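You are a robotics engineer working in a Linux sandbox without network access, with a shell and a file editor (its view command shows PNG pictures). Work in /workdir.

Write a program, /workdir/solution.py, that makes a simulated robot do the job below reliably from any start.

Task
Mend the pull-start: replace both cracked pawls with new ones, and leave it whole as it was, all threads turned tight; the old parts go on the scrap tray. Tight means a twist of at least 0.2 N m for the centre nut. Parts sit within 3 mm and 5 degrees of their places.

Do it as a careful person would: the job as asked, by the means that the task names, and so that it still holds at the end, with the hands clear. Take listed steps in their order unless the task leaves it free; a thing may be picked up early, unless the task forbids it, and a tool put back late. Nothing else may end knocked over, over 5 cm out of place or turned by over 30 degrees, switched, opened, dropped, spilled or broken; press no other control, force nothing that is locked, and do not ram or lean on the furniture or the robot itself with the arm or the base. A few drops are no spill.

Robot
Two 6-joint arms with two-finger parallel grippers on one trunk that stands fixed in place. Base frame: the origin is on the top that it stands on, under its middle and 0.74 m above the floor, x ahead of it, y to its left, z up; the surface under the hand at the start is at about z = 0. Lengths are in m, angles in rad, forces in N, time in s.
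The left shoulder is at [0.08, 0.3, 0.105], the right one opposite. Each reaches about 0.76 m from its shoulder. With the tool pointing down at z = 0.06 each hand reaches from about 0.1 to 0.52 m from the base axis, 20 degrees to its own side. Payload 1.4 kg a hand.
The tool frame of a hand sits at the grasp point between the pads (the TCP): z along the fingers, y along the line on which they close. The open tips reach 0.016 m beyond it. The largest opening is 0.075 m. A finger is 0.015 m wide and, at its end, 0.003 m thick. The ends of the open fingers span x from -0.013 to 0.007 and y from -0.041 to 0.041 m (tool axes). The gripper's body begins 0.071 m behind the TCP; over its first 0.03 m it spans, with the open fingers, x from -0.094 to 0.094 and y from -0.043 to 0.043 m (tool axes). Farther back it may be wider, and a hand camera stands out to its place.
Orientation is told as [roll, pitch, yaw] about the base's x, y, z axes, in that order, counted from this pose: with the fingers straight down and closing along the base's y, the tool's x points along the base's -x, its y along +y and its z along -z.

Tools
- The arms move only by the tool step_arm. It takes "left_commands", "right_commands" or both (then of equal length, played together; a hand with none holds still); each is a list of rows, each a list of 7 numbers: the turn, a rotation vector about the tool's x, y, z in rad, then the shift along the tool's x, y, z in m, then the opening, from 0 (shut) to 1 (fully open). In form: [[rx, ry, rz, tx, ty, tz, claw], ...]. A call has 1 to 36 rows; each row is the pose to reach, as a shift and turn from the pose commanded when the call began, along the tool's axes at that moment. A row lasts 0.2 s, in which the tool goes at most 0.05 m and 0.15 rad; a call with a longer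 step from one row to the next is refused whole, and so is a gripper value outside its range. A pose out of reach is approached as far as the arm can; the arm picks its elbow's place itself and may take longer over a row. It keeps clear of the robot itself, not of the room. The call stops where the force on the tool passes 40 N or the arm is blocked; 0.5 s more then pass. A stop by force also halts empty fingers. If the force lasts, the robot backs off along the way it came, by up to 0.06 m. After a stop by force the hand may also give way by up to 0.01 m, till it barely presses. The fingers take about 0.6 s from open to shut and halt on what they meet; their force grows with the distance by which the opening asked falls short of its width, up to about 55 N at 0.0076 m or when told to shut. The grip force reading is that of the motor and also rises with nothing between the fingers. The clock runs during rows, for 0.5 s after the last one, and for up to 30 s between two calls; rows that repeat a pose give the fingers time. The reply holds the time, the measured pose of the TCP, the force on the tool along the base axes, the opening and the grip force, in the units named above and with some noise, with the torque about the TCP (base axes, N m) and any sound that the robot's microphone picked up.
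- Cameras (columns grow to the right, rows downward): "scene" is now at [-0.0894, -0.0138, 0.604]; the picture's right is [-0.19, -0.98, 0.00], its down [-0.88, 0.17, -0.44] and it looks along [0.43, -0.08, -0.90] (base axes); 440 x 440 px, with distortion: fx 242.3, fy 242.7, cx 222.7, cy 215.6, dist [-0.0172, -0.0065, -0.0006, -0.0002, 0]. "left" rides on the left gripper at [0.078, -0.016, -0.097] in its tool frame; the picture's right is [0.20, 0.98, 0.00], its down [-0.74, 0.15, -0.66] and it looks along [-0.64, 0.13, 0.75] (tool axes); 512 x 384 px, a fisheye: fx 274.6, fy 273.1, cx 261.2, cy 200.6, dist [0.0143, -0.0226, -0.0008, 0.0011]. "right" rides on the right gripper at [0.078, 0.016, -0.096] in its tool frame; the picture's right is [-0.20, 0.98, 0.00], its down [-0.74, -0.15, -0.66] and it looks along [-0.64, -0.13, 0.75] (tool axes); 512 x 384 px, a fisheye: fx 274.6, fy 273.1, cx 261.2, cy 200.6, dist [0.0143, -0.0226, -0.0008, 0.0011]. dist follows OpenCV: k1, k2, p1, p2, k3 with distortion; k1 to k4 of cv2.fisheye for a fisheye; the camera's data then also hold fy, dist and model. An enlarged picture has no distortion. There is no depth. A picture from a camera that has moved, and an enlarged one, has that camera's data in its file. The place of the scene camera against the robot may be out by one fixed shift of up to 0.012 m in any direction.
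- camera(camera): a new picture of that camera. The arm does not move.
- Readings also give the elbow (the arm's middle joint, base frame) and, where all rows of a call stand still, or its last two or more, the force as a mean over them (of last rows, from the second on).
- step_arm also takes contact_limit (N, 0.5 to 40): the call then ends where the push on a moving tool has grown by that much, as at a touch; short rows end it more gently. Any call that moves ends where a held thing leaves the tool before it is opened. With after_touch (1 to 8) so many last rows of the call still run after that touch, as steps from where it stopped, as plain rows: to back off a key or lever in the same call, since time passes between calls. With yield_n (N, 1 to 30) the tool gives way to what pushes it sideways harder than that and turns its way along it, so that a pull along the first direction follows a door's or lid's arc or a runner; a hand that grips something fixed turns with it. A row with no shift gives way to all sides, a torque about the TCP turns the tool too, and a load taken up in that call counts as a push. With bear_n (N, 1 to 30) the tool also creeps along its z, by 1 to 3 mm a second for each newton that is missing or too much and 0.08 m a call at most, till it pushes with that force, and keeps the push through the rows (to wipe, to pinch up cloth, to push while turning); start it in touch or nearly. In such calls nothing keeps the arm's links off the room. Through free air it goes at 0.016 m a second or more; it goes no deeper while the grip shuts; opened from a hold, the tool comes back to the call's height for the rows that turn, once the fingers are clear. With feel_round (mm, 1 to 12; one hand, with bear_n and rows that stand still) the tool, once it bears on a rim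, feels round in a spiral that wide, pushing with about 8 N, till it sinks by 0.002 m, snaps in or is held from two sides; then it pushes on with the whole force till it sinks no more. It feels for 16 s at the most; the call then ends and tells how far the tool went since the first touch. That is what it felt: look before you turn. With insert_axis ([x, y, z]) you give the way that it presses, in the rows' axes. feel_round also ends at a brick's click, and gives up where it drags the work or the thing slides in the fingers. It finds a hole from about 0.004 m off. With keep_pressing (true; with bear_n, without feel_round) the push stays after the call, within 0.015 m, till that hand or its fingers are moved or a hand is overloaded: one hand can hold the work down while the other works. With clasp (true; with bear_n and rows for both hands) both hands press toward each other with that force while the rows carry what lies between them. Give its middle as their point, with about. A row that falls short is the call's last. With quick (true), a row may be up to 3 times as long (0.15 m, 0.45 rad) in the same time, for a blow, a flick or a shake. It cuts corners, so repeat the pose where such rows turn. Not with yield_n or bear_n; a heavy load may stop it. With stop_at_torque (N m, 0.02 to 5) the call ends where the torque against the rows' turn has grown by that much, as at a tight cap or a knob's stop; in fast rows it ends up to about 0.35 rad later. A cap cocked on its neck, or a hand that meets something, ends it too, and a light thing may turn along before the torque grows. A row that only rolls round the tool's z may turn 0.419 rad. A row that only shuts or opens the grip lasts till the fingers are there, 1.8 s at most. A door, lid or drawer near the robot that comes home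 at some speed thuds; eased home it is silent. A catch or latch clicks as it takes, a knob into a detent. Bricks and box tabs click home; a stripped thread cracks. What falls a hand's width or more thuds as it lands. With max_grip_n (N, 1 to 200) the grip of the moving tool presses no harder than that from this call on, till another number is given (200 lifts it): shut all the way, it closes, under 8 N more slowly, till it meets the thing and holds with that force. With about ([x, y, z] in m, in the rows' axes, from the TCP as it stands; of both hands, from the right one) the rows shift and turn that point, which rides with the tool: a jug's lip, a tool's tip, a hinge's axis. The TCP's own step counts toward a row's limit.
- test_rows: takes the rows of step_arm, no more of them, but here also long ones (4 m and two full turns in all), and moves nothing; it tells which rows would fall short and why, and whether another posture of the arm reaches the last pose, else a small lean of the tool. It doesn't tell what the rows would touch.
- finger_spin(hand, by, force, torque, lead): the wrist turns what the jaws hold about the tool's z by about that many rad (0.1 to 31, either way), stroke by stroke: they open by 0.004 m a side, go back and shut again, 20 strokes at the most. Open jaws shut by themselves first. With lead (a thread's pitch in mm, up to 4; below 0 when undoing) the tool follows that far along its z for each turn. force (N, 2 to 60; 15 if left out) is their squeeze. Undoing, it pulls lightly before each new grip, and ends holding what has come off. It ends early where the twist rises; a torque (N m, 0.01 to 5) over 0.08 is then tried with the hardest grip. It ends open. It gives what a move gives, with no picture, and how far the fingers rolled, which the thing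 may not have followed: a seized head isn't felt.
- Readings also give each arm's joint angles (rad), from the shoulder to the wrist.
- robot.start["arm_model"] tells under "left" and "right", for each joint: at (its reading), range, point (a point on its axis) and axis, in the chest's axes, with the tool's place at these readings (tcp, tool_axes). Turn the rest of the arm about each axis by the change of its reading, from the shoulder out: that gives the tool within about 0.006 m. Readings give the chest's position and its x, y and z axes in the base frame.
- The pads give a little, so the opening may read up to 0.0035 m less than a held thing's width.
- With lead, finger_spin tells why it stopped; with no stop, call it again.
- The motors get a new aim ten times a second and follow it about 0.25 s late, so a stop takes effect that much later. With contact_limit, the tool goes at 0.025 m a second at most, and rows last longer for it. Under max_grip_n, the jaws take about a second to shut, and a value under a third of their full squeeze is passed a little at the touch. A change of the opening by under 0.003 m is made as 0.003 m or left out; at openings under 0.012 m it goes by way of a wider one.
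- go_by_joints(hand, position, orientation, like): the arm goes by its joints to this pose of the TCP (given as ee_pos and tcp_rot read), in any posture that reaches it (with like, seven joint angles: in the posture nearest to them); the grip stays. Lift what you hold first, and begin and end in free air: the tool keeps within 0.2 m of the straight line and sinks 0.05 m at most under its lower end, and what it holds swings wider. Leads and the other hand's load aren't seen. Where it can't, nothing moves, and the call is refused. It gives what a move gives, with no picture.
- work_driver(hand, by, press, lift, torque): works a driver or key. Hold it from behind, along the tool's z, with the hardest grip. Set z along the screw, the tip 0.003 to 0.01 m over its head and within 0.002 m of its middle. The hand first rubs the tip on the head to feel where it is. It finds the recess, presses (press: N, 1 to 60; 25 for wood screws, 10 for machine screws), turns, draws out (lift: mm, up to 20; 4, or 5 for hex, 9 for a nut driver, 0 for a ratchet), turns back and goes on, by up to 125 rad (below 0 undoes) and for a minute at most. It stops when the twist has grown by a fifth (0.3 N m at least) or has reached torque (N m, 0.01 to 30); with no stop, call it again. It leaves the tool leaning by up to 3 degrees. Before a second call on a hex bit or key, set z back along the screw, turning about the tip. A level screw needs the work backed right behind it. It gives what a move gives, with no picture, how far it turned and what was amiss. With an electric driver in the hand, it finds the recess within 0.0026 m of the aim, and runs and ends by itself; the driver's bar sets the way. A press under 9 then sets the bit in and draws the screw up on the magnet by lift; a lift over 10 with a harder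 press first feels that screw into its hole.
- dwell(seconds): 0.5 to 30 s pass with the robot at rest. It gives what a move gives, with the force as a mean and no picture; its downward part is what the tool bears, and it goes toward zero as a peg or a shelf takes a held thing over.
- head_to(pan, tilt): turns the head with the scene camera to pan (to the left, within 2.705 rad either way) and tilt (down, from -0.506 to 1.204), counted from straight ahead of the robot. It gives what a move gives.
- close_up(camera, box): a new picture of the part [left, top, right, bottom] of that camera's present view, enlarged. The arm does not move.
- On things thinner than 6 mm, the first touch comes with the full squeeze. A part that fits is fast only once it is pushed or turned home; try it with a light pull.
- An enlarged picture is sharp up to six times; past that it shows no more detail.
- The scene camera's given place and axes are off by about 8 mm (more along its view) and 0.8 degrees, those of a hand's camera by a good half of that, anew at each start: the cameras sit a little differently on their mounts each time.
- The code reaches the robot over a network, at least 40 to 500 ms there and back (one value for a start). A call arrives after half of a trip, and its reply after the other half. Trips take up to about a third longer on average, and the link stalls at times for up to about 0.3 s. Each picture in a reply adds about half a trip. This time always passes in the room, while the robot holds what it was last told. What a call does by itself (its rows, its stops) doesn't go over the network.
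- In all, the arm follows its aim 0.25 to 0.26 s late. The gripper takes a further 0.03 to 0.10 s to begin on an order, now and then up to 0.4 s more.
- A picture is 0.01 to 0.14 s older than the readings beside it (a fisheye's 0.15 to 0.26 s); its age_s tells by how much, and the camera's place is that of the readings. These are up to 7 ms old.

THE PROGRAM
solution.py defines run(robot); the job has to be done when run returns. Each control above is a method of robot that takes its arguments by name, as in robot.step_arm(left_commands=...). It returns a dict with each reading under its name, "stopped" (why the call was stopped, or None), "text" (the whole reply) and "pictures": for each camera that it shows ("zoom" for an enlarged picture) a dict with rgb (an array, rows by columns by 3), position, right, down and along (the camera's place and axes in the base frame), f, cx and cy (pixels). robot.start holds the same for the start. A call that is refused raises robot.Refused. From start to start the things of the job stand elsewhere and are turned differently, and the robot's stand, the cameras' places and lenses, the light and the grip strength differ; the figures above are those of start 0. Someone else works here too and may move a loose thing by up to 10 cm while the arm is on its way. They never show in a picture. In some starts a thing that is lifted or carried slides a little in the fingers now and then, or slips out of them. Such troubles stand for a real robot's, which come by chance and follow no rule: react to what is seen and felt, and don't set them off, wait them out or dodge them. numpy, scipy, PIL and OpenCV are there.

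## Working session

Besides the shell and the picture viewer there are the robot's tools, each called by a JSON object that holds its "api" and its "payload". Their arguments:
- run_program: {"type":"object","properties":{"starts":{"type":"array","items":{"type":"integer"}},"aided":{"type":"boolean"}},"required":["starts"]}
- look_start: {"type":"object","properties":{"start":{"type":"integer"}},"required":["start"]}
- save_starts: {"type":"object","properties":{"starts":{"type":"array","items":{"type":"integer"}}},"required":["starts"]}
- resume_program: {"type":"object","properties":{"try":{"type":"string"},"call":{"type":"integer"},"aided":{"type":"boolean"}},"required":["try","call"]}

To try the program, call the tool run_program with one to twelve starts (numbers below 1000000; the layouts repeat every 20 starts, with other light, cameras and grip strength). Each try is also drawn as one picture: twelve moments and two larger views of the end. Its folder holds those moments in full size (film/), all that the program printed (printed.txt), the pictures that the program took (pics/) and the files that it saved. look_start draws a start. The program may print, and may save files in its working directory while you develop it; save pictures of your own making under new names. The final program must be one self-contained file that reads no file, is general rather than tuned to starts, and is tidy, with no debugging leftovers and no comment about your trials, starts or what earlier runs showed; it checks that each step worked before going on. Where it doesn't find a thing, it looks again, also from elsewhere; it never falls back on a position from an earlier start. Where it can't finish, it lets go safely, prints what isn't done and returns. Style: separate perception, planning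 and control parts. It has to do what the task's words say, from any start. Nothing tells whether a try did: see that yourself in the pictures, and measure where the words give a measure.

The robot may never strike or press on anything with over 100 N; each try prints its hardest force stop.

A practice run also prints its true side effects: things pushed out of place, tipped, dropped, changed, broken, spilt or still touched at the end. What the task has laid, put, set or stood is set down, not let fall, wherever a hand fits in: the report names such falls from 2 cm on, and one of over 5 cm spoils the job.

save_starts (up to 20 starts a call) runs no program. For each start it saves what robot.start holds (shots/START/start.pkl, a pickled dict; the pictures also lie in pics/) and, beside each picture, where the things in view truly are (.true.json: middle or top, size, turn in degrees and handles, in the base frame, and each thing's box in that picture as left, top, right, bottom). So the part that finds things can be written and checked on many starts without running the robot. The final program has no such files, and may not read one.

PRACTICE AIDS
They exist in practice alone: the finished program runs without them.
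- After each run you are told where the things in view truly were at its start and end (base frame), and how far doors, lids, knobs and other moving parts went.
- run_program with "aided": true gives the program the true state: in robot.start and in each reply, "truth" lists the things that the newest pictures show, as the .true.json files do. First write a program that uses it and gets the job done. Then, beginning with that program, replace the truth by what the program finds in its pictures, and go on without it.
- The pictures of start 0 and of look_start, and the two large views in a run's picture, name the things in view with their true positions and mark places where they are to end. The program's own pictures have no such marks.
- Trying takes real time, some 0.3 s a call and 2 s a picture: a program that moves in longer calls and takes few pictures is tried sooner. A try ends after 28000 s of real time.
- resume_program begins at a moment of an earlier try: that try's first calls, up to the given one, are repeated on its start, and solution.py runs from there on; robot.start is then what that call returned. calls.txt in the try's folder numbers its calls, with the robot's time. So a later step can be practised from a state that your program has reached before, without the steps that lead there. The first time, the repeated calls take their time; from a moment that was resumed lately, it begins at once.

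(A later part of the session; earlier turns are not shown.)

{"api": "run_program", "payload": {"starts": [0,2,4,9,15,5], "aided": true}}

```text
start 0: the program ran to its end; ended at 1185 s after 684 calls; force stops 0; side effects: recoil case was pushed out of place; picture: runs/009_start0/film.png
truly, at the start (base frame, m): white pawl middle [0.255, -0.03, 0.017], turned 138.0 degrees; white pawl middle [0.175, -0.058, 0.017], turned -99.0 degrees; pawl retainer middle [0.265, 0.1, 0.059], turned -90.0 degrees; friction washer middle [0.265, 0.1, 0.068], turned -90.0 degrees; centre nut middle [0.265, 0.1, 0.079], turned -90.0 degrees; cracked pawl middle [0.236, 0.086, 0.047], turned -105.0 degrees; cracked pawl middle [0.294, 0.114, 0.047], turned 75.0 degrees; scrap tray middle [0.405, -0.101, 0.024], turned -102.0 degrees; blue t-shirt middle [0.326, -0.417, 0.05], its own corners (two of the hem, then the upper outer ends) [[0.369, -0.318, 0.006], [0.35, -0.35, 0.005], [0.286, -0.32, 0.034], [0.301, -0.32, 0.008]], the middle of its top edge [0.305, -0.475, 0.082], 12% lying open; washing basket middle [0.32, -0.42, 0.045], turned 0.0 degrees; pull-start job board middle [0.3, 0.1, 0.005], turned -90.0 degrees; pull-start middle [0.291, 0.1, 0.046], turned -90.0 degrees; pull-start leaflet middle [0.576, 0.096, 0.133], turned -89.0 degrees
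truly, at the end (base frame, m): white pawl middle [0.298, 0.167, 0.047], turned 58.0 degrees; white pawl middle [0.235, 0.156, 0.047], turned -122.0 degrees; pawl retainer middle [0.267, 0.162, 0.059], turned 75.0 degrees; friction washer middle [0.267, 0.162, 0.068], turned 82.0 degrees; centre nut middle [0.267, 0.162, 0.079], turned 116.0 degrees; cracked pawl middle [0.41, -0.075, 0.021], turned -147.0 degrees; cracked pawl middle [0.401, -0.124, 0.021], turned -11.0 degrees; scrap tray middle [0.405, -0.101, 0.024], turned -102.0 degrees; blue t-shirt middle [0.326, -0.417, 0.05], its own corners (two of the hem, then the upper outer ends) [[0.369, -0.318, 0.006], [0.35, -0.35, 0.005], [0.286, -0.32, 0.034], [0.301, -0.32, 0.008]], the middle of its top edge [0.305, -0.475, 0.082], 12% lying open; washing basket middle [0.32, -0.42, 0.045], turned 0.0 degrees; pull-start middle [0.242, 0.169, 0.046], turned 74.0 degrees; pull-start job board middle [0.3, 0.1, 0.005], turned -90.0 degrees; pull-start leaflet middle [0.576, 0.096, 0.133], turned -89.0 degrees
Could not tighten the nut: after several tries, it did not succeed.
Not done: tighten the nut.

start 2: the program ran to its end; ended at 1217 s after 636 calls; force stops 0; side effects: recoil case was pushed out of place; picture: runs/009_start2/film.png
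truly, at the start (base frame, m): white pawl middle [0.16, -0.026, 0.017], turned -49.0 degrees; white pawl middle [0.166, -0.073, 0.017], turned 176.0 degrees; pawl retainer middle [0.265, 0.15, 0.059], turned -90.0 degrees; friction washer middle [0.265, 0.15, 0.068], turned -90.0 degrees; centre nut middle [0.265, 0.15, 0.079], turned -90.0 degrees; cracked pawl middle [0.236, 0.136, 0.047], turned -105.0 degrees; cracked pawl middle [0.294, 0.164, 0.047], turned 75.0 degrees; scrap tray middle [0.382, -0.046, 0.024], turned 45.0 degrees; blue t-shirt middle [0.326, -0.367, 0.05], its own corners (two of the hem, then the upper outer ends) [[0.369, -0.268, 0.006], [0.35, -0.3, 0.005], [0.286, -0.27, 0.035], [0.301, -0.27, 0.008]], the middle of its top edge [0.304, -0.426, 0.082], 12% lying open; washing basket middle [0.32, -0.37, 0.045], turned 0.0 degrees; pull-start job board middle [0.3, 0.15, 0.005], turned -90.0 degrees; pull-start middle [0.291, 0.15, 0.046], turned -90.0 degrees; pull-start leaflet middle [0.584, 0.147, 0.133], turned -92.0 degrees
truly, at the end (base frame, m): white pawl middle [0.253, 0.224, 0.047], turned 61.0 degrees; white pawl middle [0.19, 0.21, 0.047], turned -119.0 degrees; pawl retainer middle [0.222, 0.218, 0.059], turned -102.0 degrees; friction washer middle [0.222, 0.217, 0.068], turned -111.0 degrees; centre nut middle [0.222, 0.217, 0.079], turned -79.0 degrees; cracked pawl middle [0.399, -0.027, 0.021], turned -135.0 degrees; cracked pawl middle [0.363, -0.059, 0.021], turned 135.0 degrees; scrap tray middle [0.382, -0.046, 0.024], turned 45.0 degrees; blue t-shirt middle [0.326, -0.367, 0.05], its own corners (two of the hem, then the upper outer ends) [[0.369, -0.268, 0.006], [0.35, -0.3, 0.005], [0.286, -0.27, 0.034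], [0.301, -0.27, 0.008]], the middle of its top edge [0.304, -0.425, 0.082], 12% lying open; washing basket middle [0.32, -0.37, 0.045], turned 0.0 degrees; pull-start middle [0.247, 0.211, 0.046], turned -103.0 degrees; pull-start job board middle [0.3, 0.15, 0.005], turned -90.0 degrees; pull-start leaflet middle [0.584, 0.147, 0.133], turned -92.0 degrees
Could not tighten the nut: after several tries, it did not succeed.
Not done: tighten the nut.

start 4: the program ran to its end; ended at 469 s after 255 calls; force stops 0; side effects: none; picture: runs/009_start4/film.png
truly, at the start (base frame, m): white pawl middle [0.184, -0.156, 0.012], turned -42.0 degrees; white pawl middle [0.25, -0.149, 0.017], turned 24.0 degrees; pawl retainer middle [0.315, 0.05, 0.059], turned -90.0 degrees; centre nut middle [0.315, 0.05, 0.079], turned -90.0 degrees; cracked pawl middle [0.286, 0.036, 0.047], turned -105.0 degrees; cracked pawl middle [0.344, 0.064, 0.047], turned 75.0 degrees; scrap tray middle [0.425, -0.155, 0.024], turned -90.0 degrees; blue t-shirt middle [0.376, -0.467, 0.05], its own corners (two of the hem, then the upper outer ends) [[0.419, -0.368, 0.006], [0.4, -0.4, 0.005], [0.336, -0.37, 0.034], [0.351, -0.37, 0.008]], the middle of its top edge [0.355, -0.525, 0.082], 12% lying open; washing basket middle [0.37, -0.47, 0.045], turned 0.0 degrees; pull-start middle [0.341, 0.05, 0.046], turned -90.0 degrees; pull-start job board middle [0.35, 0.05, 0.005], turned -90.0 degrees; pull-start leaflet middle [0.628, 0.088, 0.133], turned -92.0 degrees
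truly, at the end (base frame, m): white pawl middle [0.183, -0.156, 0.012], turned -43.0 degrees; white pawl middle [0.25, -0.149, 0.017], turned 24.0 degrees; pawl retainer middle [0.393, 0.244, 0.017], turned -150.0 degrees; friction washer middle [0.322, 0.258, 0.014], turned -22.0 degrees; centre nut middle [0.292, 0.176, 0.018], turned -29.0 degrees; cracked pawl middle [0.424, -0.178, 0.021], turned -180.0 degrees; cracked pawl middle [0.426, -0.13, 0.021], turned 45.0 degrees; scrap tray middle [0.425, -0.155, 0.024], turned -90.0 degrees; blue t-shirt middle [0.376, -0.467, 0.05], its own corners (two of the hem, then the upper outer ends) [[0.419, -0.368, 0.006], [0.4, -0.4, 0.005], [0.336, -0.37, 0.034], [0.351, -0.37, 0.008]], the middle of its top edge [0.355, -0.525, 0.082], 12% lying open; washing basket middle [0.37, -0.47, 0.045], turned 0.0 degrees; pull-start middle [0.342, 0.054, 0.046], turned -83.0 degrees; pull-start job board middle [0.35, 0.05, 0.005], turned -90.0 degrees; pull-start leaflet middle [0.628, 0.088, 0.133], turned -92.0 degrees
Could not fit the first new pawl: after several tries, it did not succeed.
Not done: fit the first new pawl; fit the second new pawl; fit the retainer; fit the washer; start the nut; tighten the nut.

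start 9: the program ran to its end; ended at 361 s after 203 calls; force stops 0; side effects: none; picture: runs/009_start9/film.png
truly, at the start (base frame, m): white pawl middle [0.299, -0.076, 0.017], turned -77.0 degrees; white pawl middle [0.184, -0.105, 0.013], turned -2.0 degrees; pawl retainer middle [0.315, 0.1, 0.059], turned -90.0 degrees; friction washer middle [0.315, 0.1, 0.068], turned -90.0 degrees; centre nut middle [0.315, 0.1, 0.079], turned -90.0 degrees; cracked pawl middle [0.286, 0.086, 0.047], turned -105.0 degrees; cracked pawl middle [0.344, 0.114, 0.047], turned 75.0 degrees; scrap tray middle [0.461, -0.087, 0.024], turned -95.0 degrees; blue t-shirt middle [0.376, -0.417, 0.05], its own corners (two of the hem, then the upper outer ends) [[0.419, -0.318, 0.006], [0.4, -0.35, 0.005], [0.336, -0.32, 0.034], [0.351, -0.32, 0.008]], the middle of its top edge [0.355, -0.475, 0.082], 12% lying open; washing basket middle [0.37, -0.42, 0.045], turned 0.0 degrees; pull-start middle [0.341, 0.1, 0.046], turned -90.0 degrees; pull-start job board middle [0.35, 0.1, 0.005], turned -90.0 degrees; pull-start leaflet middle [0.63, 0.1, 0.133], turned -90.0 degrees
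truly, at the end (base frame, m): white pawl middle [0.299, -0.076, 0.017], turned -77.0 degrees; white pawl middle [0.184, -0.105, 0.013], turned -2.0 degrees; pawl retainer middle [0.394, 0.235, 0.017], turned -21.0 degrees; friction washer middle [0.364, 0.31, 0.014], turned -85.0 degrees; centre nut middle [0.335, 0.264, 0.018], turned -35.0 degrees; cracked pawl middle [0.461, -0.06, 0.021], turned -140.0 degrees; cracked pawl middle [0.459, -0.112, 0.021], turned 130.0 degrees; scrap tray middle [0.461, -0.087, 0.024], turned -95.0 degrees; blue t-shirt middle [0.376, -0.417, 0.05], its own corners (two of the hem, then the upper outer ends) [[0.419, -0.318, 0.006], [0.4, -0.35, 0.005], [0.336, -0.32, 0.034], [0.351, -0.32, 0.008]], the middle of its top edge [0.355, -0.475, 0.082], 12% lying open; washing basket middle [0.37, -0.42, 0.045], turned 0.0 degrees; pull-start middle [0.343, 0.109, 0.046], turned -75.0 degrees; pull-start job board middle [0.35, 0.1, 0.005], turned -90.0 degrees; pull-start leaflet middle [0.63, 0.1, 0.133], turned -90.0 degrees
Could not fit the first new pawl: no hand has room and reach for the new pawl.
Not done: fit the first new pawl; fit the second new pawl; fit the retainer; fit the washer; start the nut; tighten the nut.

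start 15: the program ran to its end; ended at 954 s after 546 calls; force stops 0; side effects: none; picture: runs/009_start15/film.png
truly, at the start (base frame, m): white pawl middle [0.207, -0.126, 0.017], turned -168.0 degrees; white pawl middle [0.121, -0.033, 0.006], turned -63.0 degrees; pawl retainer middle [0.265, 0.1, 0.059], turned -90.0 degrees; friction washer middle [0.265, 0.1, 0.068], turned -90.0 degrees; centre nut middle [0.265, 0.1, 0.079], turned -90.0 degrees; cracked pawl middle [0.236, 0.086, 0.047], turned -105.0 degrees; cracked pawl middle [0.294, 0.114, 0.047], turned 75.0 degrees; scrap tray middle [0.325, -0.104, 0.024], turned 152.0 degrees; blue t-shirt middle [0.326, -0.417, 0.05], its own corners (two of the hem, then the upper outer ends) [[0.369, -0.318, 0.006], [0.35, -0.35, 0.005], [0.286, -0.32, 0.034], [0.301, -0.32, 0.008]], the middle of its top edge [0.305, -0.475, 0.082], 12% lying open; washing basket middle [0.32, -0.42, 0.045], turned 0.0 degrees; pull-start job board middle [0.3, 0.1, 0.005], turned -90.0 degrees; pull-start middle [0.291, 0.1, 0.046], turned -90.0 degrees; pull-start leaflet middle [0.576, 0.114, 0.133], turned -89.0 degrees
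truly, at the end (base frame, m): white pawl middle [0.289, 0.139, 0.047], turned 42.0 degrees; white pawl middle [0.226, 0.147, 0.047], turned -138.0 degrees; pawl retainer middle [0.257, 0.143, 0.059], turned -119.0 degrees; friction washer middle [0.257, 0.143, 0.068], turned -133.0 degrees; centre nut middle [0.257, 0.143, 0.079], turned -72.0 degrees; cracked pawl middle [0.302, -0.092, 0.021], turned -72.0 degrees; cracked pawl middle [0.345, -0.112, 0.021], turned 107.0 degrees; scrap tray middle [0.325, -0.104, 0.024], turned 152.0 degrees; blue t-shirt middle [0.326, -0.417, 0.05], its own corners (two of the hem, then the upper outer ends) [[0.369, -0.318, 0.006], [0.35, -0.35, 0.005], [0.286, -0.32, 0.034], [0.301, -0.32, 0.008]], the middle of its top edge [0.305, -0.475, 0.082], 12% lying open; washing basket middle [0.32, -0.42, 0.045], turned 0.0 degrees; pull-start middle [0.279, 0.129, 0.046], turned -123.0 degrees; pull-start job board middle [0.3, 0.1, 0.005], turned -90.0 degrees; pull-start leaflet middle [0.576, 0.114, 0.133], turned -89.0 degrees
Could not tighten the nut: after several tries, a thing is not to be seen.
Not done: tighten the nut.

start 5: the program ran to its end; ended at 1046 s after 642 calls; force stops 0; side effects: recoil case was pushed out of place; picture: runs/009_start5/film.png
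truly, at the start (base frame, m): white pawl middle [0.241, -0.171, 0.017], turned -127.0 degrees; white pawl middle [0.28, -0.134, 0.017], turned -90.0 degrees; pawl retainer middle [0.265, 0.05, 0.059], turned -90.0 degrees; friction washer middle [0.265, 0.05, 0.068], turned -90.0 degrees; centre nut middle [0.265, 0.05, 0.079], turned -90.0 degrees; cracked pawl middle [0.236, 0.036, 0.047], turned -105.0 degrees; cracked pawl middle [0.294, 0.064, 0.047], turned 75.0 degrees; scrap tray middle [0.375, -0.155, 0.024], turned -90.0 degrees; blue t-shirt middle [0.326, -0.467, 0.05], its own corners (two of the hem, then the upper outer ends) [[0.369, -0.368, 0.006], [0.35, -0.4, 0.005], [0.286, -0.37, 0.034], [0.301, -0.37, 0.008]], the middle of its top edge [0.305, -0.525, 0.082], 12% lying open; washing basket middle [0.32, -0.47, 0.045], turned 0.0 degrees; pull-start job board middle [0.3, 0.05, 0.005], turned -90.0 degrees; pull-start middle [0.291, 0.05, 0.046], turned -90.0 degrees; pull-start leaflet middle [0.58, 0.049, 0.133], turned -91.0 degrees
truly, at the end (base frame, m): white pawl middle [0.214, 0.076, 0.047], turned -72.0 degrees; white pawl middle [0.247, 0.13, 0.047], turned 109.0 degrees; pawl retainer middle [0.23, 0.103, 0.059], turned 132.0 degrees; friction washer middle [0.231, 0.103, 0.068], turned 114.0 degrees; centre nut middle [0.23, 0.103, 0.079], turned 164.0 degrees; cracked pawl middle [0.372, -0.129, 0.021], turned -135.0 degrees; cracked pawl middle [0.372, -0.179, 0.021], turned 0.0 degrees; scrap tray middle [0.375, -0.155, 0.024], turned -90.0 degrees; blue t-shirt middle [0.326, -0.467, 0.05], its own corners (two of the hem, then the upper outer ends) [[0.369, -0.368, 0.006], [0.35, -0.4, 0.005], [0.286, -0.37, 0.034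], [0.301, -0.37, 0.008]], the middle of its top edge [0.305, -0.525, 0.082], 12% lying open; washing basket middle [0.32, -0.47, 0.045], turned 0.0 degrees; pull-start middle [0.209, 0.089, 0.046], turned 124.0 degrees; pull-start job board middle [0.3, 0.05, 0.005], turned -90.0 degrees; pull-start leaflet middle [0.58, 0.049, 0.133], turned -91.0 degrees
Could not tighten the nut: after several tries, it did not succeed.
Not done: tighten the nut.
```

```bash
cd /workdir; grep -v '^rim\|^   floor\|^fingers' runs/009_start0/notes.txt | cut -c1-170 | head -215
```

```text
== STEP 0 find the parts call 0 t 0 12:30:26
head scrap tray [  -1.     -0.8    78.11  403.25 -105.98   11.64] 0.7
head new pawl [  0.16  -0.21 -99.39 175.76 -61.96  11.  ] 0.94
head new pawl [ -0.22  -0.02 137.57 256.54 -35.13  11.06] 0.81
== STEP 1 undo the centre nut call 10 t 5.5 12:30:49
   nut at [-0.14  0.23  0.4   0.3  71.78] 1.0 housing [0. 0. 0.]
   nut at [-0.13  0.15  0.32  0.27 71.62] 0.98 housing [0. 0. 0.]
   home 0 [-0.27  0.12 -0.21 -0.29  0.76  0.58]
stroke 1 0.38 True roll 115 F [ 3.3 -1.   1.8] M [ 0.08  0.22 -0.07] 26.1 None
   nut at [-0.13  0.12  0.29  0.28 72.38] 1.0 housing [0.17 0.1  0.29]
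   home 1 [ 0.18 -0.08 -0.35 -0.76 -0.39  0.13]
stroke 1 0.38 True roll 115 F [1.5 0.1 2.5] M [-0.06 -0.02 -0.01] 26.7 None
   nut at [-0.13  0.17  0.33  0.25 73.19] 0.98 housing [0.33 0.88 0.74]
   home 0 [ 0.22 -0.1  -0.11 -0.48  0.21 -0.11]
stroke 1 0.38 True roll 115 F [ 1.5 -0.2  1.8] M [ 0.03 -0.11 -0.05] 26.7 None
   nut at [-0.12  0.1   0.34  0.3  73.95] 1.0 housing [0.45 0.74 0.44]
   home 1 [ 0.11 -0.06 -0.03  0.02 -0.57 -0.11]
stroke 1 0.38 True roll 115 F [ 1.8 -1.3  1.5] M [ 0.11  0.12 -0.04] 26.1 None
   nut at [-0.06  0.09  0.29  0.26 74.66] 1.0 housing [0.54 1.15 0.62]
   home 0 [ 0.04  0.07  0.19 -0.37  0.48 -0.37]
stroke 1 0.38 True roll 115 F [ 2.2 -1.9  0.6] M [ 0.02  0.05 -0.07] 27.1 None
   nut at [-0.06  0.11  0.29  0.24 75.32] 0.98 housing [0.82 1.04 0.95]
   home 0 [ 0.    0.02  0.26 -0.3  -0.28 -0.46]
stroke 1 0.38 True roll 115 F [2.2 0.2 1.1] M [-0.03 -0.07 -0.08] 26.4 None
   nut at [-0.06  0.1   0.35  0.3  76.3 ] 0.99 housing [1.19 0.88 1.35]
   home 0 [ 0.29 -0.09  0.25 -1.28 -0.1  -0.12]
stroke 1 0.38 True roll 115 F [ 2.6 -0.4  0. ] M [ 0.04  0.01 -0.07] 26.4 None
   pull -0.0 [-0.9 -0.5 -5.9]
   nut at [-0.05  0.1   0.35  0.27 77.21] 1.0 housing [1.14 1.06 2.24]
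   home 0 [ 0.06 -0.11  0.16 -0.5   0.34 -0.39]
stroke 1 0.38 True roll 115 F [1.3 1.1 1.4] M [-0.09 -0.01 -0.05] 27.1 None
   pull -0.0 [ 0.  -0.9 -5.7]
   nut at [-0.08  0.11  0.34  0.4  77.97] 1.0 housing [1.6  0.93 2.67]
   home 0 [ 0.28 -0.11  0.18 -0.85  0.35 -0.41]
stroke 1 0.38 True roll 115 F [ 2.5 -1.4  1.5] M [ 0.    0.01 -0.05] 26.4 None
   pull 0.4 [-1.  -0.2 -6.2]
   nut at [-0.08  0.12  0.32  0.41 78.69] 0.99 housing [1.67 0.65 3.04]
   home 0 [ 0.11 -0.06  0.19 -1.08 -0.21 -0.2 ]
stroke 1 0.38 True roll 115 F [1.2 0.7 0.7] M [-0.05 -0.02 -0.04] 26.7 None
   pull 2.8 [ 0.4 -0.5 -1.8]
== STEP 2 set the nut aside call 88 t 138.4 12:37:45
down nut 1.4 [-0.4 -0.2  0.4]
locate nut [ 0.03  0.03 -0.01 -0.89 -0.26 -0.47] 1.0
== STEP 3 take the washer off call 94 t 148.0 12:38:11
leg washer left 0.23 True [ -3.93  -9.48 -44.88] [ 60.   333.9  275.21  11.  ]
locate washer [-0.02 -0.15 -5.85 -1.11  0.75  1.31] 1.0
   home 1 [ 0.07 -0.55 -0.19 -0.93  0.21 -0.59]
grip washer 26.1 [-0.04 -0.48 -0.22 -0.82  0.35 -0.47]
down washer 2.8 [-0.7 -1.1  3. ]
locate washer [-0.   -0.18  4.03 -0.71  0.11  2.13] 1.0
== STEP 4 take the retainer off call 108 t 170.9 12:39:03
leg retainer left 0.24 True [ -3.93  -9.48 -44.88] [ 60.   289.28 335.5   11.  ]
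locate retainer [-0.04  0.03 -0.03 -0.5  -0.4   0.43] 0.99
   home 2 [ 0.04 -0.08  0.07 -0.52 -0.24 -0.18]
grip retainer 22.8 [ 0.03 -0.06  0.07 -0.44 -0.17  0.  ]
down retainer 2.1 [1.2 0.  1.9]
locate retainer [ 0.16 -0.13 -0.26  1.08 -0.93 -0.67] 0.94
== STEP 5 scrap the first cracked pawl call 123 t 196.1 12:39:56
leg cracked pawl right 0.15 True [ 31.26  -0.   177.27] [ 168.11  398.3  -129.46   13.64]
locate cracked pawl [ 0.02 -0.25 -0.26  3.03 -0.47  1.22] 0.72
   home 2 [ 0.03  0.1  -0.08  0.34  0.21  0.53]
grip cracked pawl 11.9 [ 0.13 -0.02 -0.16  0.12  0.06  0.6 ]
locate scrap tray [ 0.18  0.83 -0.13 -1.66  1.18 -0.97] 0.91
down cracked pawl 3.0 [3.3 1.9 1.1]
locate cracked pawl [ 0.04 -0.06 -0.07 -2.97  0.07  0.55] 0.83
== STEP 6 scrap the second cracked pawl call 154 t 243.8 12:41:33
leg cracked pawl left 0.17 False [ 0. 10.  0.] [ 30.   226.65 -84.12  11.  ]
locate cracked pawl [ 0.01 -0.29 -0.05 -0.48 -0.4   0.6 ] 0.96
   home 1 [ 0.28  0.07  0.21 -0.27 -0.73  0.46]
grip cracked pawl 12.2 [ 0.08  0.07  0.13 -0.41 -0.16  0.78]
down cracked pawl 1.3 [-0.7 -0.7 -1. ]
locate cracked pawl [ 0.05 -0.34 -0.03 -0.24 -0.39 -0.85] 0.98
leg cracked pawl right 0.27 True [0. 0. 0.] [  77.96  396.76 -130.84   12.64]
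locate cracked pawl [-0.16  0.18  0.36  0.39 -0.29  1.11] 0.97
   home 4 [ 0.09 -0.01 -0.02  0.61 -0.3   0.03]
grip cracked pawl 12.2 [ 0.08 -0.03 -0.09  0.64 -0.18  0.04]
locate scrap tray [ 1.24 -0.69  0.24  0.43 -3.16 -2.36] 0.77
down cracked pawl 3.8 [-0.8  0.5  1.8]
locate cracked pawl [-0.06 -0.04  0.01  0.05  0.63  3.12] 0.87
== STEP 7 fit the first new pawl call 189 t 306.2 12:43:38
leg new pawl left 0.15 True [0. 0. 0.] [ 76.19 294.47 112.01  41.  ]
locate new pawl [-0.22 -0.61 -0.37 -0.88 -0.62  0.11] 0.95
   home 2 [-0.05  0.1   0.07 -0.42  0.2  -0.09]
grip new pawl 12.2 [-0.08  0.22  0.12 -0.37 -0.14 -0.04]
held new pawl 2 [ 0.03 -0.18  0.17 -0.11 -0.04 -0.02] 0.97
   home 4 [0.49 0.43 0.23 0.23 0.65 0.67]
enter new pawl 2.7 [-0.29 -0.02 -0.05  0.18  0.71  7.66] [-0.8 -1.3  0.7]
held new pawl 2 [-0.01 -0.05 -0.03  0.07 -0.   -0.1 ] 0.92
   home 4 [ 0.34  0.12 -0.47 -0.72  1.1   0.6 ]
enter new pawl 1.0 [-0.31 -0.32 -0.26 -0.81  0.57  5.94] [ 0.5 -1.7  0. ]
seated new pawl 1.8 [-0.46 -0.39 -0.23 -0.5   0.44  0.3 ] [ 1.7 -0.6  0.7]
locate new pawl [ 0.15 -0.3  -0.57 -0.42 -0.22  0.76] 0.92
== STEP 8 fit the second new pawl call 221 t 361.1 12:45:15
leg new pawl right 0.25 False [0. 0. 0.] [  0.   197.02 -23.93  11.  ]
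locate new pawl [ 0.19 -0.48 -0.13 -0.86  0.4   0.8 ] 0.99
   home 0 [ 0.37 -0.05  0.21  0.54 -0.82 -0.46]
grip new pawl 12.2 [ 0.37 -0.04  0.22  0.67 -0.81 -0.46]
down new pawl 2.1 [0.4 0.7 0.8]
locate new pawl [-0.13 -0.36 -0.38  0.8  -0.11  0.49] 1.0
leg new pawl left 0.26 True [0. 0. 0.] [-103.75  238.5    83.98   41.  ]
locate new pawl [ 0.14  0.11 -0.04  0.41  0.05 -0.33] 1.0
   home 2 [ 0.04 -0.05  0.03  0.12 -0.1   0.75]
grip new pawl 12.2 [ 0.08 -0.06  0.01 -0.19 -0.1   0.75]
held new pawl 2 [-0.11 -0.19  0.07 -0.28 -0.1  -0.23] 0.93
   home 4 [-0.    0.12  0.21  0.32 -0.28  0.84]
enter new pawl 1.1 [-0.13 -0.12  0.04 -0.3   0.28  6.14] [-0.2  0.5  0.3]
seated new pawl 1.7 [-0.03  0.07 -0.3  -0.2   0.68  0.24] [0.1 0.7 1.7]
locate new pawl [-0.06 -0.42 -0.34 -0.57 -0.58  0.32] 0.91
== STEP 9 fit the retainer call 255 t 427.8 12:47:06
leg retainer left 0.24 True [ -3.93  -9.48 -44.88] [  1.2  267.08  98.15  53.  ]
locate retainer [-0.01 -0.13 -0.07 -0.44  0.88 -0.01] 0.95
   home 0 [-0.02 -0.15  0.03 -0.5  -0.31 -0.96]
grip retainer 22.8 [-0.09 -0.19  0.06 -0.46 -0.33 -0.97]
held retainer 6 [ 0.7  -1.49  0.07 -1.98  0.04  1.46] 0.83
   home 2 [ 0.05 -0.14 -0.04 -0.09  0.01 -0.38]
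enter retainer -0.2 [-0.03  0.01  0.01  2.98  0.05 22.6 ] [ 1.2 -2.2  0.4]
seated retainer 1.7 [-0.02  0.11 -0.14 -0.46  0.86  0.29] [0.1 0.7 0.1]
locate retainer [ 0.   -0.02 -0.   -0.14 -0.26  0.52] 0.93
== STEP 10 fit the washer call 271 t 455.0 12:47:51
leg washer left 0.23 True [ -3.93  -9.48 -44.88] [  1.34 267.27  98.5   65.  ]
locate washer [ 0.07 -0.04  6.68 -1.23  0.56  0.84] 0.94
   home 0 [-0.38  0.12  0.15  0.06 -0.41  0.13]
grip washer 25.7 [-0.24  0.21  0.04  0.09 -0.26  0.25]
held washer 2 [-2.76  0.81  0.    5.3  -0.2  -1.39] 1.0
held washer 2 [-0.13 -0.1  -0.    0.15  0.02 -0.18] 1.0
   home 3 [-0.01 -0.03 -0.31 -0.05  0.18  0.21]
enter washer -1.7 [-0.   -0.29 -0.02  0.92 -0.23  9.25] [ 0.1  0.6 -1.2]
seated washer 1.1 [ 0.   -0.18 -0.01 -0.96  0.72 -0.22] [ 1.5 -1.3  4.4]
locate washer [-0.07 -0.17 -4.54 -2.07  1.68  1.87] 1.0
leg washer left 0.24 True [ -3.93  -9.48 -44.88] [  1.21 267.03  98.07  65.  ]
locate washer [0.11 0.1  7.1  0.33 0.08 0.04] 1.0
   home 1 [-0.01  0.21 -0.08  0.3  -0.19  0.53]
grip washer 25.7 [ 0.03  0.21 -0.11  0.33  0.06  0.52]
held washer 2 [-0.01 -0.24 -0.    1.12 -0.03 -2.04] 1.0
   home 4 [ 0.02 -0.38  0.2  -0.04 -0.12  0.29]
enter washer 0.7 [ 0.04  0.2  -0.12  1.55 -0.16 11.62] [ 0.5 -0.5  0.6]
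seated washer 2.2 [ 0.03  0.35  0.   -0.54  0.37  0.84] [ 0.1  0.4 -0.2]
locate washer [ 0.   -0.14  6.01 -1.3   0.49  1.41] 1.0
== STEP 11 start the nut call 312 t 511.6 12:49:36
leg nut left 0.23 True [ -3.93  -9.48 -44.88] [  1.27 266.84  98.2   79.5 ]
locate nut [-0.11 -0.09 -0.03  0.34  0.38 -0.05] 0.99
   home 0 [ 0.09  0.24  0.25  0.11 -0.82  0.05]
grip nut 27.1 [-0.01  0.25  0.17  0.3  -0.29  0.  ]
held nut 2 [ 0.38 -1.58 -0.    1.29  0.2  -0.66] 0.99
   home 4 [-0.03 -0.18 -0.01  0.07  0.17 -0.71]
enter nut 1.5 [ 0.03  0.11 -0.05 -0.69  0.49 -1.88] [0.4 0.3 1.6]
locate nut [ 0.06 -0.02 -0.04 -0.21  0.11 -0.59] 1.0
== STEP 12 tighten the nut call 330 t 537.8 12:50:20
   nut at [ 0.16  0.03  0.21 -0.38 79.11] 1.0 housing [ 1.56 -1.78  2.89]
   nut at [ 0.13  0.03  0.12 -0.54 78.83] 0.94 housing [ 1.56 -1.78  2.89]
   home 0 [-0.38  0.08  0.26 -0.05  0.42  0.37]
stroke -1 0.19 True roll -114 F [ 0.6 -1.9  2.7] M [-0.04  0.04  0.03] 27.1 None
   nut at [ 0.12  0.01  0.09 -0.41 78.13] 0.94 housing [ 1.46 -1.98  2.25]
   home 1 [-0.22 -0.39 -0.1  -0.12  0.25  0.83]
stroke -1 0.38 True roll -115 F [ 1.8 -2.6  1. ] M [0.06 0.11 0.04] 26.4 None
   nut at [ 0.1   0.02  0.12 -0.31 77.36] 0.98 housing [ 0.9  -1.9   1.99]
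   home 1 [-0.17 -0.39 -0.06 -0.14  0.91  1.06]
stroke -1 0.38 True roll -115 F [ 0.  -1.8  0.9] M [-0.15 -0.14  0.05] 27.1 None
   nut at [ 0.11  0.04  0.05 -0.41 76.68] 0.93 housing [ 0.8  -1.7   2.02]
   home 1 [ 0.03 -0.27 -0.06  0.64 -0.17 -0.5 ]
stroke -1 0.38 True roll -115 F [ 0.7 -1.5  0.5] M [-0.03  0.03  0.04] 26.7 None
   nut at [ 0.12  0.09  0.03 -0.37 75.8 ] 0.95 housing [ 0.71 -1.99  1.96]
   home 3 [ 0.01 -0.38 -0.24 -0.37  0.66  0.  ]
stroke -1 0.38 True roll -115 F [ 1.4 -0.9  0.7] M [-0.11 -0.01  0.06] 26.4 None
   nut at [ 0.1   0.06  0.07 -0.36 74.92] 0.98 housing [ 0.63 -1.57  2.26]
   home 3 [-0.2  -0.47 -0.15  0.4   1.14  0.86]
stroke -1 0.38 True roll -115 F [ 0.2 -2.5  1. ] M [0.   0.04 0.06] 27.1 None
   nut at [ 0.17 -0.02  0.1  -0.39 73.97] 0.98 housing [ 0.62 -1.44  1.94]
   home 1 [ 0.03 -0.4  -0.   -0.51 -0.08  0.23]
stroke -1 0.1 True roll -115 F [ 1.3 -2.3  0.9] M [0.2  0.05 0.09] 26.7 None
   nut at [ 0.07  0.08  0.1  -0.29 73.57] 0.96 housing [ 0.02 -1.43  1.05]
   home 1 [-0.15 -0.47 -0.33  0.22 -0.67 -0.41]
stroke -1 0.1 True roll -115 F [-0.6 -1.4  0.8] M [-0.07 -0.11  0.04] 26.1 None
   nut at [ 0.09  0.07  0.17 -0.33 72.62] 1.0 housing [-0.24 -1.4   1.16]
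   home 1 [-0.19 -0.41 -0.12 -1.    0.38  0.9 ]
stroke -1 0.1 True roll -115 F [ 1.1 -1.6  2.1] M [-0.11 -0.05  0.01] 27.1 None
   nut at [ 0.11  0.06  0.11 -0.36 71.76] 0.98 housing [-0.72 -1.25  0.29]
   home 0 [-0.04 -0.38  0.1  -0.15 -0.68 -0.52]
TEXT 398 stopped in row 22 (left hand): the torque grew by the amount asked; the commanded pose is now the measured one []
stroke -1 0.1 False roll -1 F [ 0.5  0.5 -0.6] M [-0.01  0.01 -0.02] 26.4 stopped in row 22 (left hand): the torque grew by the amount asked; the commanded pose is now th
   tighten 0.04 lag -0.032 F [ 2.1 -2.7  6.1] M [ 0.03 -0.01  0.13] None
   tighten 0.065 lag -0.029 F [ 0.2 -2.4  4.5] M [ 0.09 -0.08  0.13] None
   tighten 0.09 lag -0.033 F [ 0.1 -1.2  4.8] M [ 0.06 -0.11  0.16] None
   tighten 0.115 lag -0.038 F [-0.6 -1.8  5.2] M [ 0.02 -0.12  0.13] None
   tighten 0.14 lag -0.042 F [ 0.6 -2.   6.1] M [ 0.04 -0.15  0.14] None
   tighten 0.165 lag -0.042 F [-0.2 -1.7  5.1] M [ 0.03 -0.04  0.18] None
   tighten 0.19 lag -0.037 F [-0.1 -2.6  4.6] M [ 0.03 -0.13  0.16] None
   tighten 0.215 lag -0.04 F [ 0.6 -1.9  5.6] M [ 0.01 -0.11  0.18] None
   tighten 0.24 lag -0.034 F [-0.1 -1.7  4.3] M [ 0.02 -0.15  0.12] None
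   tighten 0.265 lag -0.038 F [-1.  -1.9  5.6] M [ 0.02 -0.08  0.17] None
   tighten 0.29 lag -0.039 F [ 0.  -1.5  5.3] M [-0.01 -0.05  0.16] None
   tighten 0.315 lag -0.037 F [-0.7 -2.   4.6] M [-0.01  0.01  0.14] None
   tighten 0.34 lag -0.037 F [-1.2 -0.6  4.1] M [-0.01 -0.14  0.15] None
   nut at [ 0.07 -0.03  0.05 -0.45 71.65] 1.0 housing [-0.6   5.39  9.03]
   nut at [ 0.14 -0.02  0.1  -0.39 71.38] 0.97 housing [-0.6   5.39  9.03]
   home 1 [-0.03 -0.14  0.65 -0.38 -0.45  0.83]
TEXT 421 stopped in row 3 (left hand): the torque grew by the amount asked; the commanded pose is now the measured one []
stroke -1 0.1 False roll 112 F [ 1.4 -1.3  0.8] M [-0.05 -0.09 -0.14] 27.1 stopped in row 3 (left hand): the torque grew by the amount asked; the commanded pose is now th
   tighten 0.04 lag -0.034 F [ 2.3 -0.4  6.6] M [0.1  0.14 0.1 ] None
   tighten 0.065 lag -0.046 F [ 1.8 -0.6  6.8] M [0.15 0.19 0.16] None
   tighten 0.09 lag -0.041 F [ 0.2 -0.7  4.9] M [0.12 0.21 0.16] None
   tighten 0.115 lag -0.044 F [ 1.3 -1.   5.2] M [0.15 0.14 0.18] None
   tighten 0.14 lag -0.044 F [ 1.6 -1.6  5.3] M [0.17 0.24 0.17] None
   tighten 0.165 lag -0.04 F [ 2.6 -2.1  4.9] M [0.18 0.23 0.13] None
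   tighten 0.19 lag -0.054 F [ 0.7 -0.7  3.3] M [0.06 0.16 0.18] None
   tighten 0.215 lag -0.052 F [ 1.2 -0.3  3.7] M [0.06 0.22 0.16] None
   tighten 0.24 lag -0.052 F [1.6 0.4 3.5] M [0.07 0.2  0.16] None
   tighten 0.265 lag -0.046 F [ 1.5 -1.1  4. ] M [0.12 0.19 0.19] None
   tighten 0.29 lag -0.05 F [ 1.6 -0.8  3.7] M [0.17 0.18 0.13] None
   tighten 0.315 lag -0.05 F [ 1.9 -1.8  4.5] M [0.09 0.18 0.13] None
   tighten 0.34 lag -0.058 F [ 2.1 -1.2  4. ] M [0.06 0.16 0.15] None
   nut at [ 0.11 -0.08  0.11 -0.41 71.41] 0.95 housing [ 0.91 -1.01  8.39]
   home 4 [-0.2   0.08  0.41 -0.44  0.65  0.17]
TEXT 445 stopped in row 16 (left hand): the torque grew by the amount asked; the commanded pose is now the measured one []
stroke -1 0.1 False roll 37 F [ 1.5 -0.6  0.4] M [-0.08 -0.01 -0.12] 26.4 stopped in row 16 (left hand): the torque grew by the amount asked; the commanded pose is now th
```

```bash
cd /workdir && echo 4; sed -n '/STEP 7/,$p' runs/009_start4/notes.txt | grep -v '^rim\|^fingers' | cut -c1-150 | head -40; echo 9;  grep -v '^rim\|^fingers\|home' runs/009_start9/notes.txt | cut -c1-150 | sed -n '1,/STEP 2/p' | head -60; sed -n '/STEP 5/,$p' runs/009_start9/notes.txt | grep -v '^rim\|^fingers\|home' | cut -c1-150 | head -40
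```

```text
4
== STEP 7 fit the first new pawl call 171 t 303.3 12:43:35
leg new pawl left 0.11 False [  0. -10.   0.] [  0.   226.23 -56.43  11.  ]
locate new pawl [-11.31  -8.73  -1.53  -8.19  -1.55  15.05] 0.65
leg new pawl left 0.11 False [  0. -10.   0.] [  0.   226.23 -56.43  11.  ]
locate new pawl [ 1.56 -2.5  -0.38  0.01  1.34 -0.51] 0.64
   home 0 [ 0.19 -0.24  0.25  0.12 -1.02 -0.52]
grip new pawl 0.0 [ 0.13 -0.29  0.26 -0.04 -0.76 -0.49]
leg new pawl left 0.11 False [  0. -10.   0.] [  0.   226.23 -56.43  11.  ]
locate new pawl [ 8.97 -1.35 -0.31 -0.35  1.95 -0.24] 0.67
   home 4 [ 0.02 -0.18  0.25 -1.7   0.25 -1.71]
grip new pawl 0.0 [-0.14 -0.12  0.39 -0.63  0.07 -0.81]
leg new pawl left 0.11 False [  0. -10.   0.] [  0.   226.23 -56.43  11.  ]
locate new pawl [ 0.25  0.67  0.14  0.08 -0.16  1.62] 0.66
   home 1 [-0.15  0.16  0.5   0.89  0.27 -0.31]
grip new pawl 0.0 [-0.05  0.04  0.44  0.42 -0.09  0.42]
leg new pawl left 0.11 False [  0. -10.   0.] [  0.   226.23 -56.43  11.  ]
locate new pawl [-0.59 -0.14  0.04  0.17 -0.19 -0.15] 0.65
   home 1 [-0.06  0.03 -0.02 -0.01  0.33  0.79]
grip new pawl 0.0 [-0.05  0.    0.02  0.02  0.26  0.59]
leg new pawl left 0.11 False [  0. -10.   0.] [  0.   226.23 -56.43  11.  ]
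locate new pawl [ 1.4  -0.47  0.02 -0.08  0.52 -0.21] 0.67
   home 0 [ 0.01  0.03  0.06  0.1  -0.25 -0.86]
grip new pawl 0.0 [ 0.09 -0.06  0.07 -0.12 -0.34 -0.2 ]
leg new pawl left 0.11 False [  0. -10.   0.] [  0.   226.23 -56.43  11.  ]
locate new pawl [-5.33  1.08  0.   -0.05 -0.7   0.05] 0.65
   home 4 [-0.01  0.12  0.21 -0.18  0.08  0.3 ]
grip new pawl 0.0 [-0.23  0.43  0.38  1.69  0.22  0.2 ]
leg new pawl left 0.11 False [  0. -10.   0.] [  0.   226.23 -56.43  11.  ]
locate new pawl [ 4.09 -0.83 -0.04 -0.08  0.6  -0.49] 0.66
   home 1 [ 0.12 -0.13  0.09 -0.61 -0.27 -0.3 ]
grip new pawl 0.0 [ 0.07 -0.03  0.1  -0.39  0.06 -0.86]
leg new pawl left 0.11 False [  0. -10.   0.] [  0.   226.23 -56.43  11.  ]
locate new pawl [-1.61  1.   -0.16 -0.73 -0.61  1.01] 0.67
   home 0 [-0.11  0.16 -0.03 -0.39  0.2  -0.89]
grip new pawl 0.0 [-0.09  0.22  0.08  0.16 -0.39 -0.79]
leg new pawl left 0.11 False [  0. -10.   0.] [  0.   226.23 -56.43  11.  ]
locate new pawl [-0.72 -0.33  0.19  0.36 -0.07 -1.28] 0.65
   home 3 [ 0.19 -0.2   0.18 -0.48 -0.01 -0.28]
grip new pawl 0.0 [ 0.12 -0.2   0.16 -0.42  0.26  0.02]
== END call 255 t 469.1 12:47:36
9
== STEP 0 find the parts call 0 t 0 12:31:17
head scrap tray [ -1.55  -1.4   85.09 465.32 -86.96  11.75] 0.82
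head new pawl [  0.08  -0.24 -76.55 305.79 -76.26  11.03] 0.98
head new pawl [  -0.     -0.06   -4.97  189.81 -106.92   -0.04] 0.74
== STEP 1 undo the centre nut call 10 t 5.6 12:31:41
   nut at [-0.2   0.29  0.44  0.46 71.98] 1.0 housing [0. 0. 0.]
   nut at [-0.14  0.2   0.36  0.37 71.56] 1.0 housing [0. 0. 0.]
stroke 1 0.38 True roll 115 F [ 2.7 -0.4  0.7] M [-0.08 -0.13 -0.05] 26.5 None
   nut at [-0.07  0.16  0.28  0.31 72.36] 0.98 housing [1.92 1.04 1.83]
stroke 1 0.38 True roll 115 F [ 2.1 -0.5  2.1] M [-0.06 -0.04 -0.06] 26.2 None
   nut at [-0.07  0.17  0.35  0.31 73.29] 0.96 housing [3.09 0.66 0.84]
stroke 1 0.38 True roll 115 F [0.6 0.1 1.6] M [-0.11 -0.23 -0.05] 26.9 None
   nut at [-0.09  0.16  0.34  0.37 74.08] 0.99 housing [3.34 1.02 0.66]
stroke 1 0.38 True roll 115 F [ 1.6 -0.4  2. ] M [ 0.   -0.21 -0.07] 26.4 None
   nut at [-0.11  0.11  0.37  0.29 74.86] 1.0 housing [3.36 0.55 0.57]
stroke 1 0.38 True roll 115 F [ 2.6 -1.1  2.5] M [-0.05 -0.08 -0.06] 26.4 None
   nut at [-0.08  0.13  0.45  0.37 75.65] 0.98 housing [3.97 0.68 1.05]
stroke 1 0.38 True roll 115 F [2.2 0.9 0.3] M [-0.05  0.02 -0.13] 27.0 None
   nut at [-0.04  0.1   0.32  0.32 76.25] 0.96 housing [4.24 4.65 2.1 ]
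stroke 1 0.38 True roll 115 F [ 1.7 -1.5  1.3] M [ 0.01 -0.04 -0.03] 26.2 None
   pull 0.5 [-0.8 -0.2 -5.4]
   nut at [-0.15  0.11  0.37  0.48 77.75] 1.0 housing [4.28 4.57 1.93]
stroke 1 0.38 True roll 115 F [ 3.8 -1.5  1.6] M [ 0.07  0.05 -0.03] 26.7 None
   pull 0.2 [-2.1  0.7 -6.7]
   nut at [-0.11  0.12  0.47  0.39 78.12] 0.98 housing [5.73 3.81 3.41]
stroke 1 0.38 True roll 115 F [ 3.4 -0.4  2.2] M [ 0.03  0.04 -0.07] 26.9 None
   pull 0.4 [-0.7 -0.3 -5.9]
   nut at [-0.05  0.13  0.41  0.36 78.81] 1.0 housing [6.1  3.61 3.35]
stroke 1 0.38 True roll 115 F [ 3.  -1.1 -0.2] M [-0.01  0.02 -0.02] 26.2 None
   pull 4.2 [-0.7  1.7 -2.5]
== STEP 2 set the nut aside call 98 t 166.5 12:38:57
== STEP 5 scrap the first cracked pawl call 131 t 225.5 12:41:02
leg cracked pawl right 0.15 True [ 31.26  -0.   177.27] [ 130.1   463.27 -110.87   13.75]
locate cracked pawl [ 0.   -0.06 -0.14  2.06 -0.4   0.46] 0.74
grip cracked pawl 11.9 [ 0.12 -0.23 -0.15 -0.07 -0.14 -0.  ]
locate scrap tray [ 1.11  0.73  0.09  0.42  1.89 -1.44] 0.87
down cracked pawl 3.5 [-3.  -1.6  0.3]
locate cracked pawl [ 0.02 -0.04 -0.17 -0.68 -0.34  0.93] 0.87
== STEP 6 scrap the second cracked pawl call 167 t 281.6 12:42:49
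leg cracked pawl left 0.14 False [ 31.26  -0.   177.27] [ 30.   252.4  -20.31  11.  ]
locate cracked pawl [-0.18 -0.18 -0.1   1.91  0.03  0.11] 0.87
grip cracked pawl 11.9 [-0.16  0.14  0.43 -1.08 -0.21 -0.07]
down cracked pawl 1.7 [ 0.6 -3.6  1. ]
locate cracked pawl [-0.04  0.01 -0.37 -0.9  -0.78 -0.32] 0.85
   floor 0.3 [-0.   -0.01  0.    0.   -0.   -0.03]
leg cracked pawl right 0.21 True [0. 0. 0.] [ 130.17  461.5  -110.3    12.25]
locate cracked pawl [-0.13 -0.06  0.21 -0.69 -0.01  1.28] 0.97
   floor -1.0 [-0.02 -0.01 -0.01 -0.06 -0.01  0.31]
grip cracked pawl 12.1 [ 0.11 -0.09 -0.53 -0.99  0.12  0.28]
locate scrap tray [ 0.7  -0.84 -0.1  -2.33 -3.74 -0.07] 0.95
down cracked pawl 2.6 [0.6 0.6 2.7]
locate cracked pawl [ 0.07 -0.3  -0.16 -0.42  0.79  2.06] 0.85
== STEP 7 fit the first new pawl call 201 t 350.0 12:44:48
== END call 203 t 361.1 12:45:03
```

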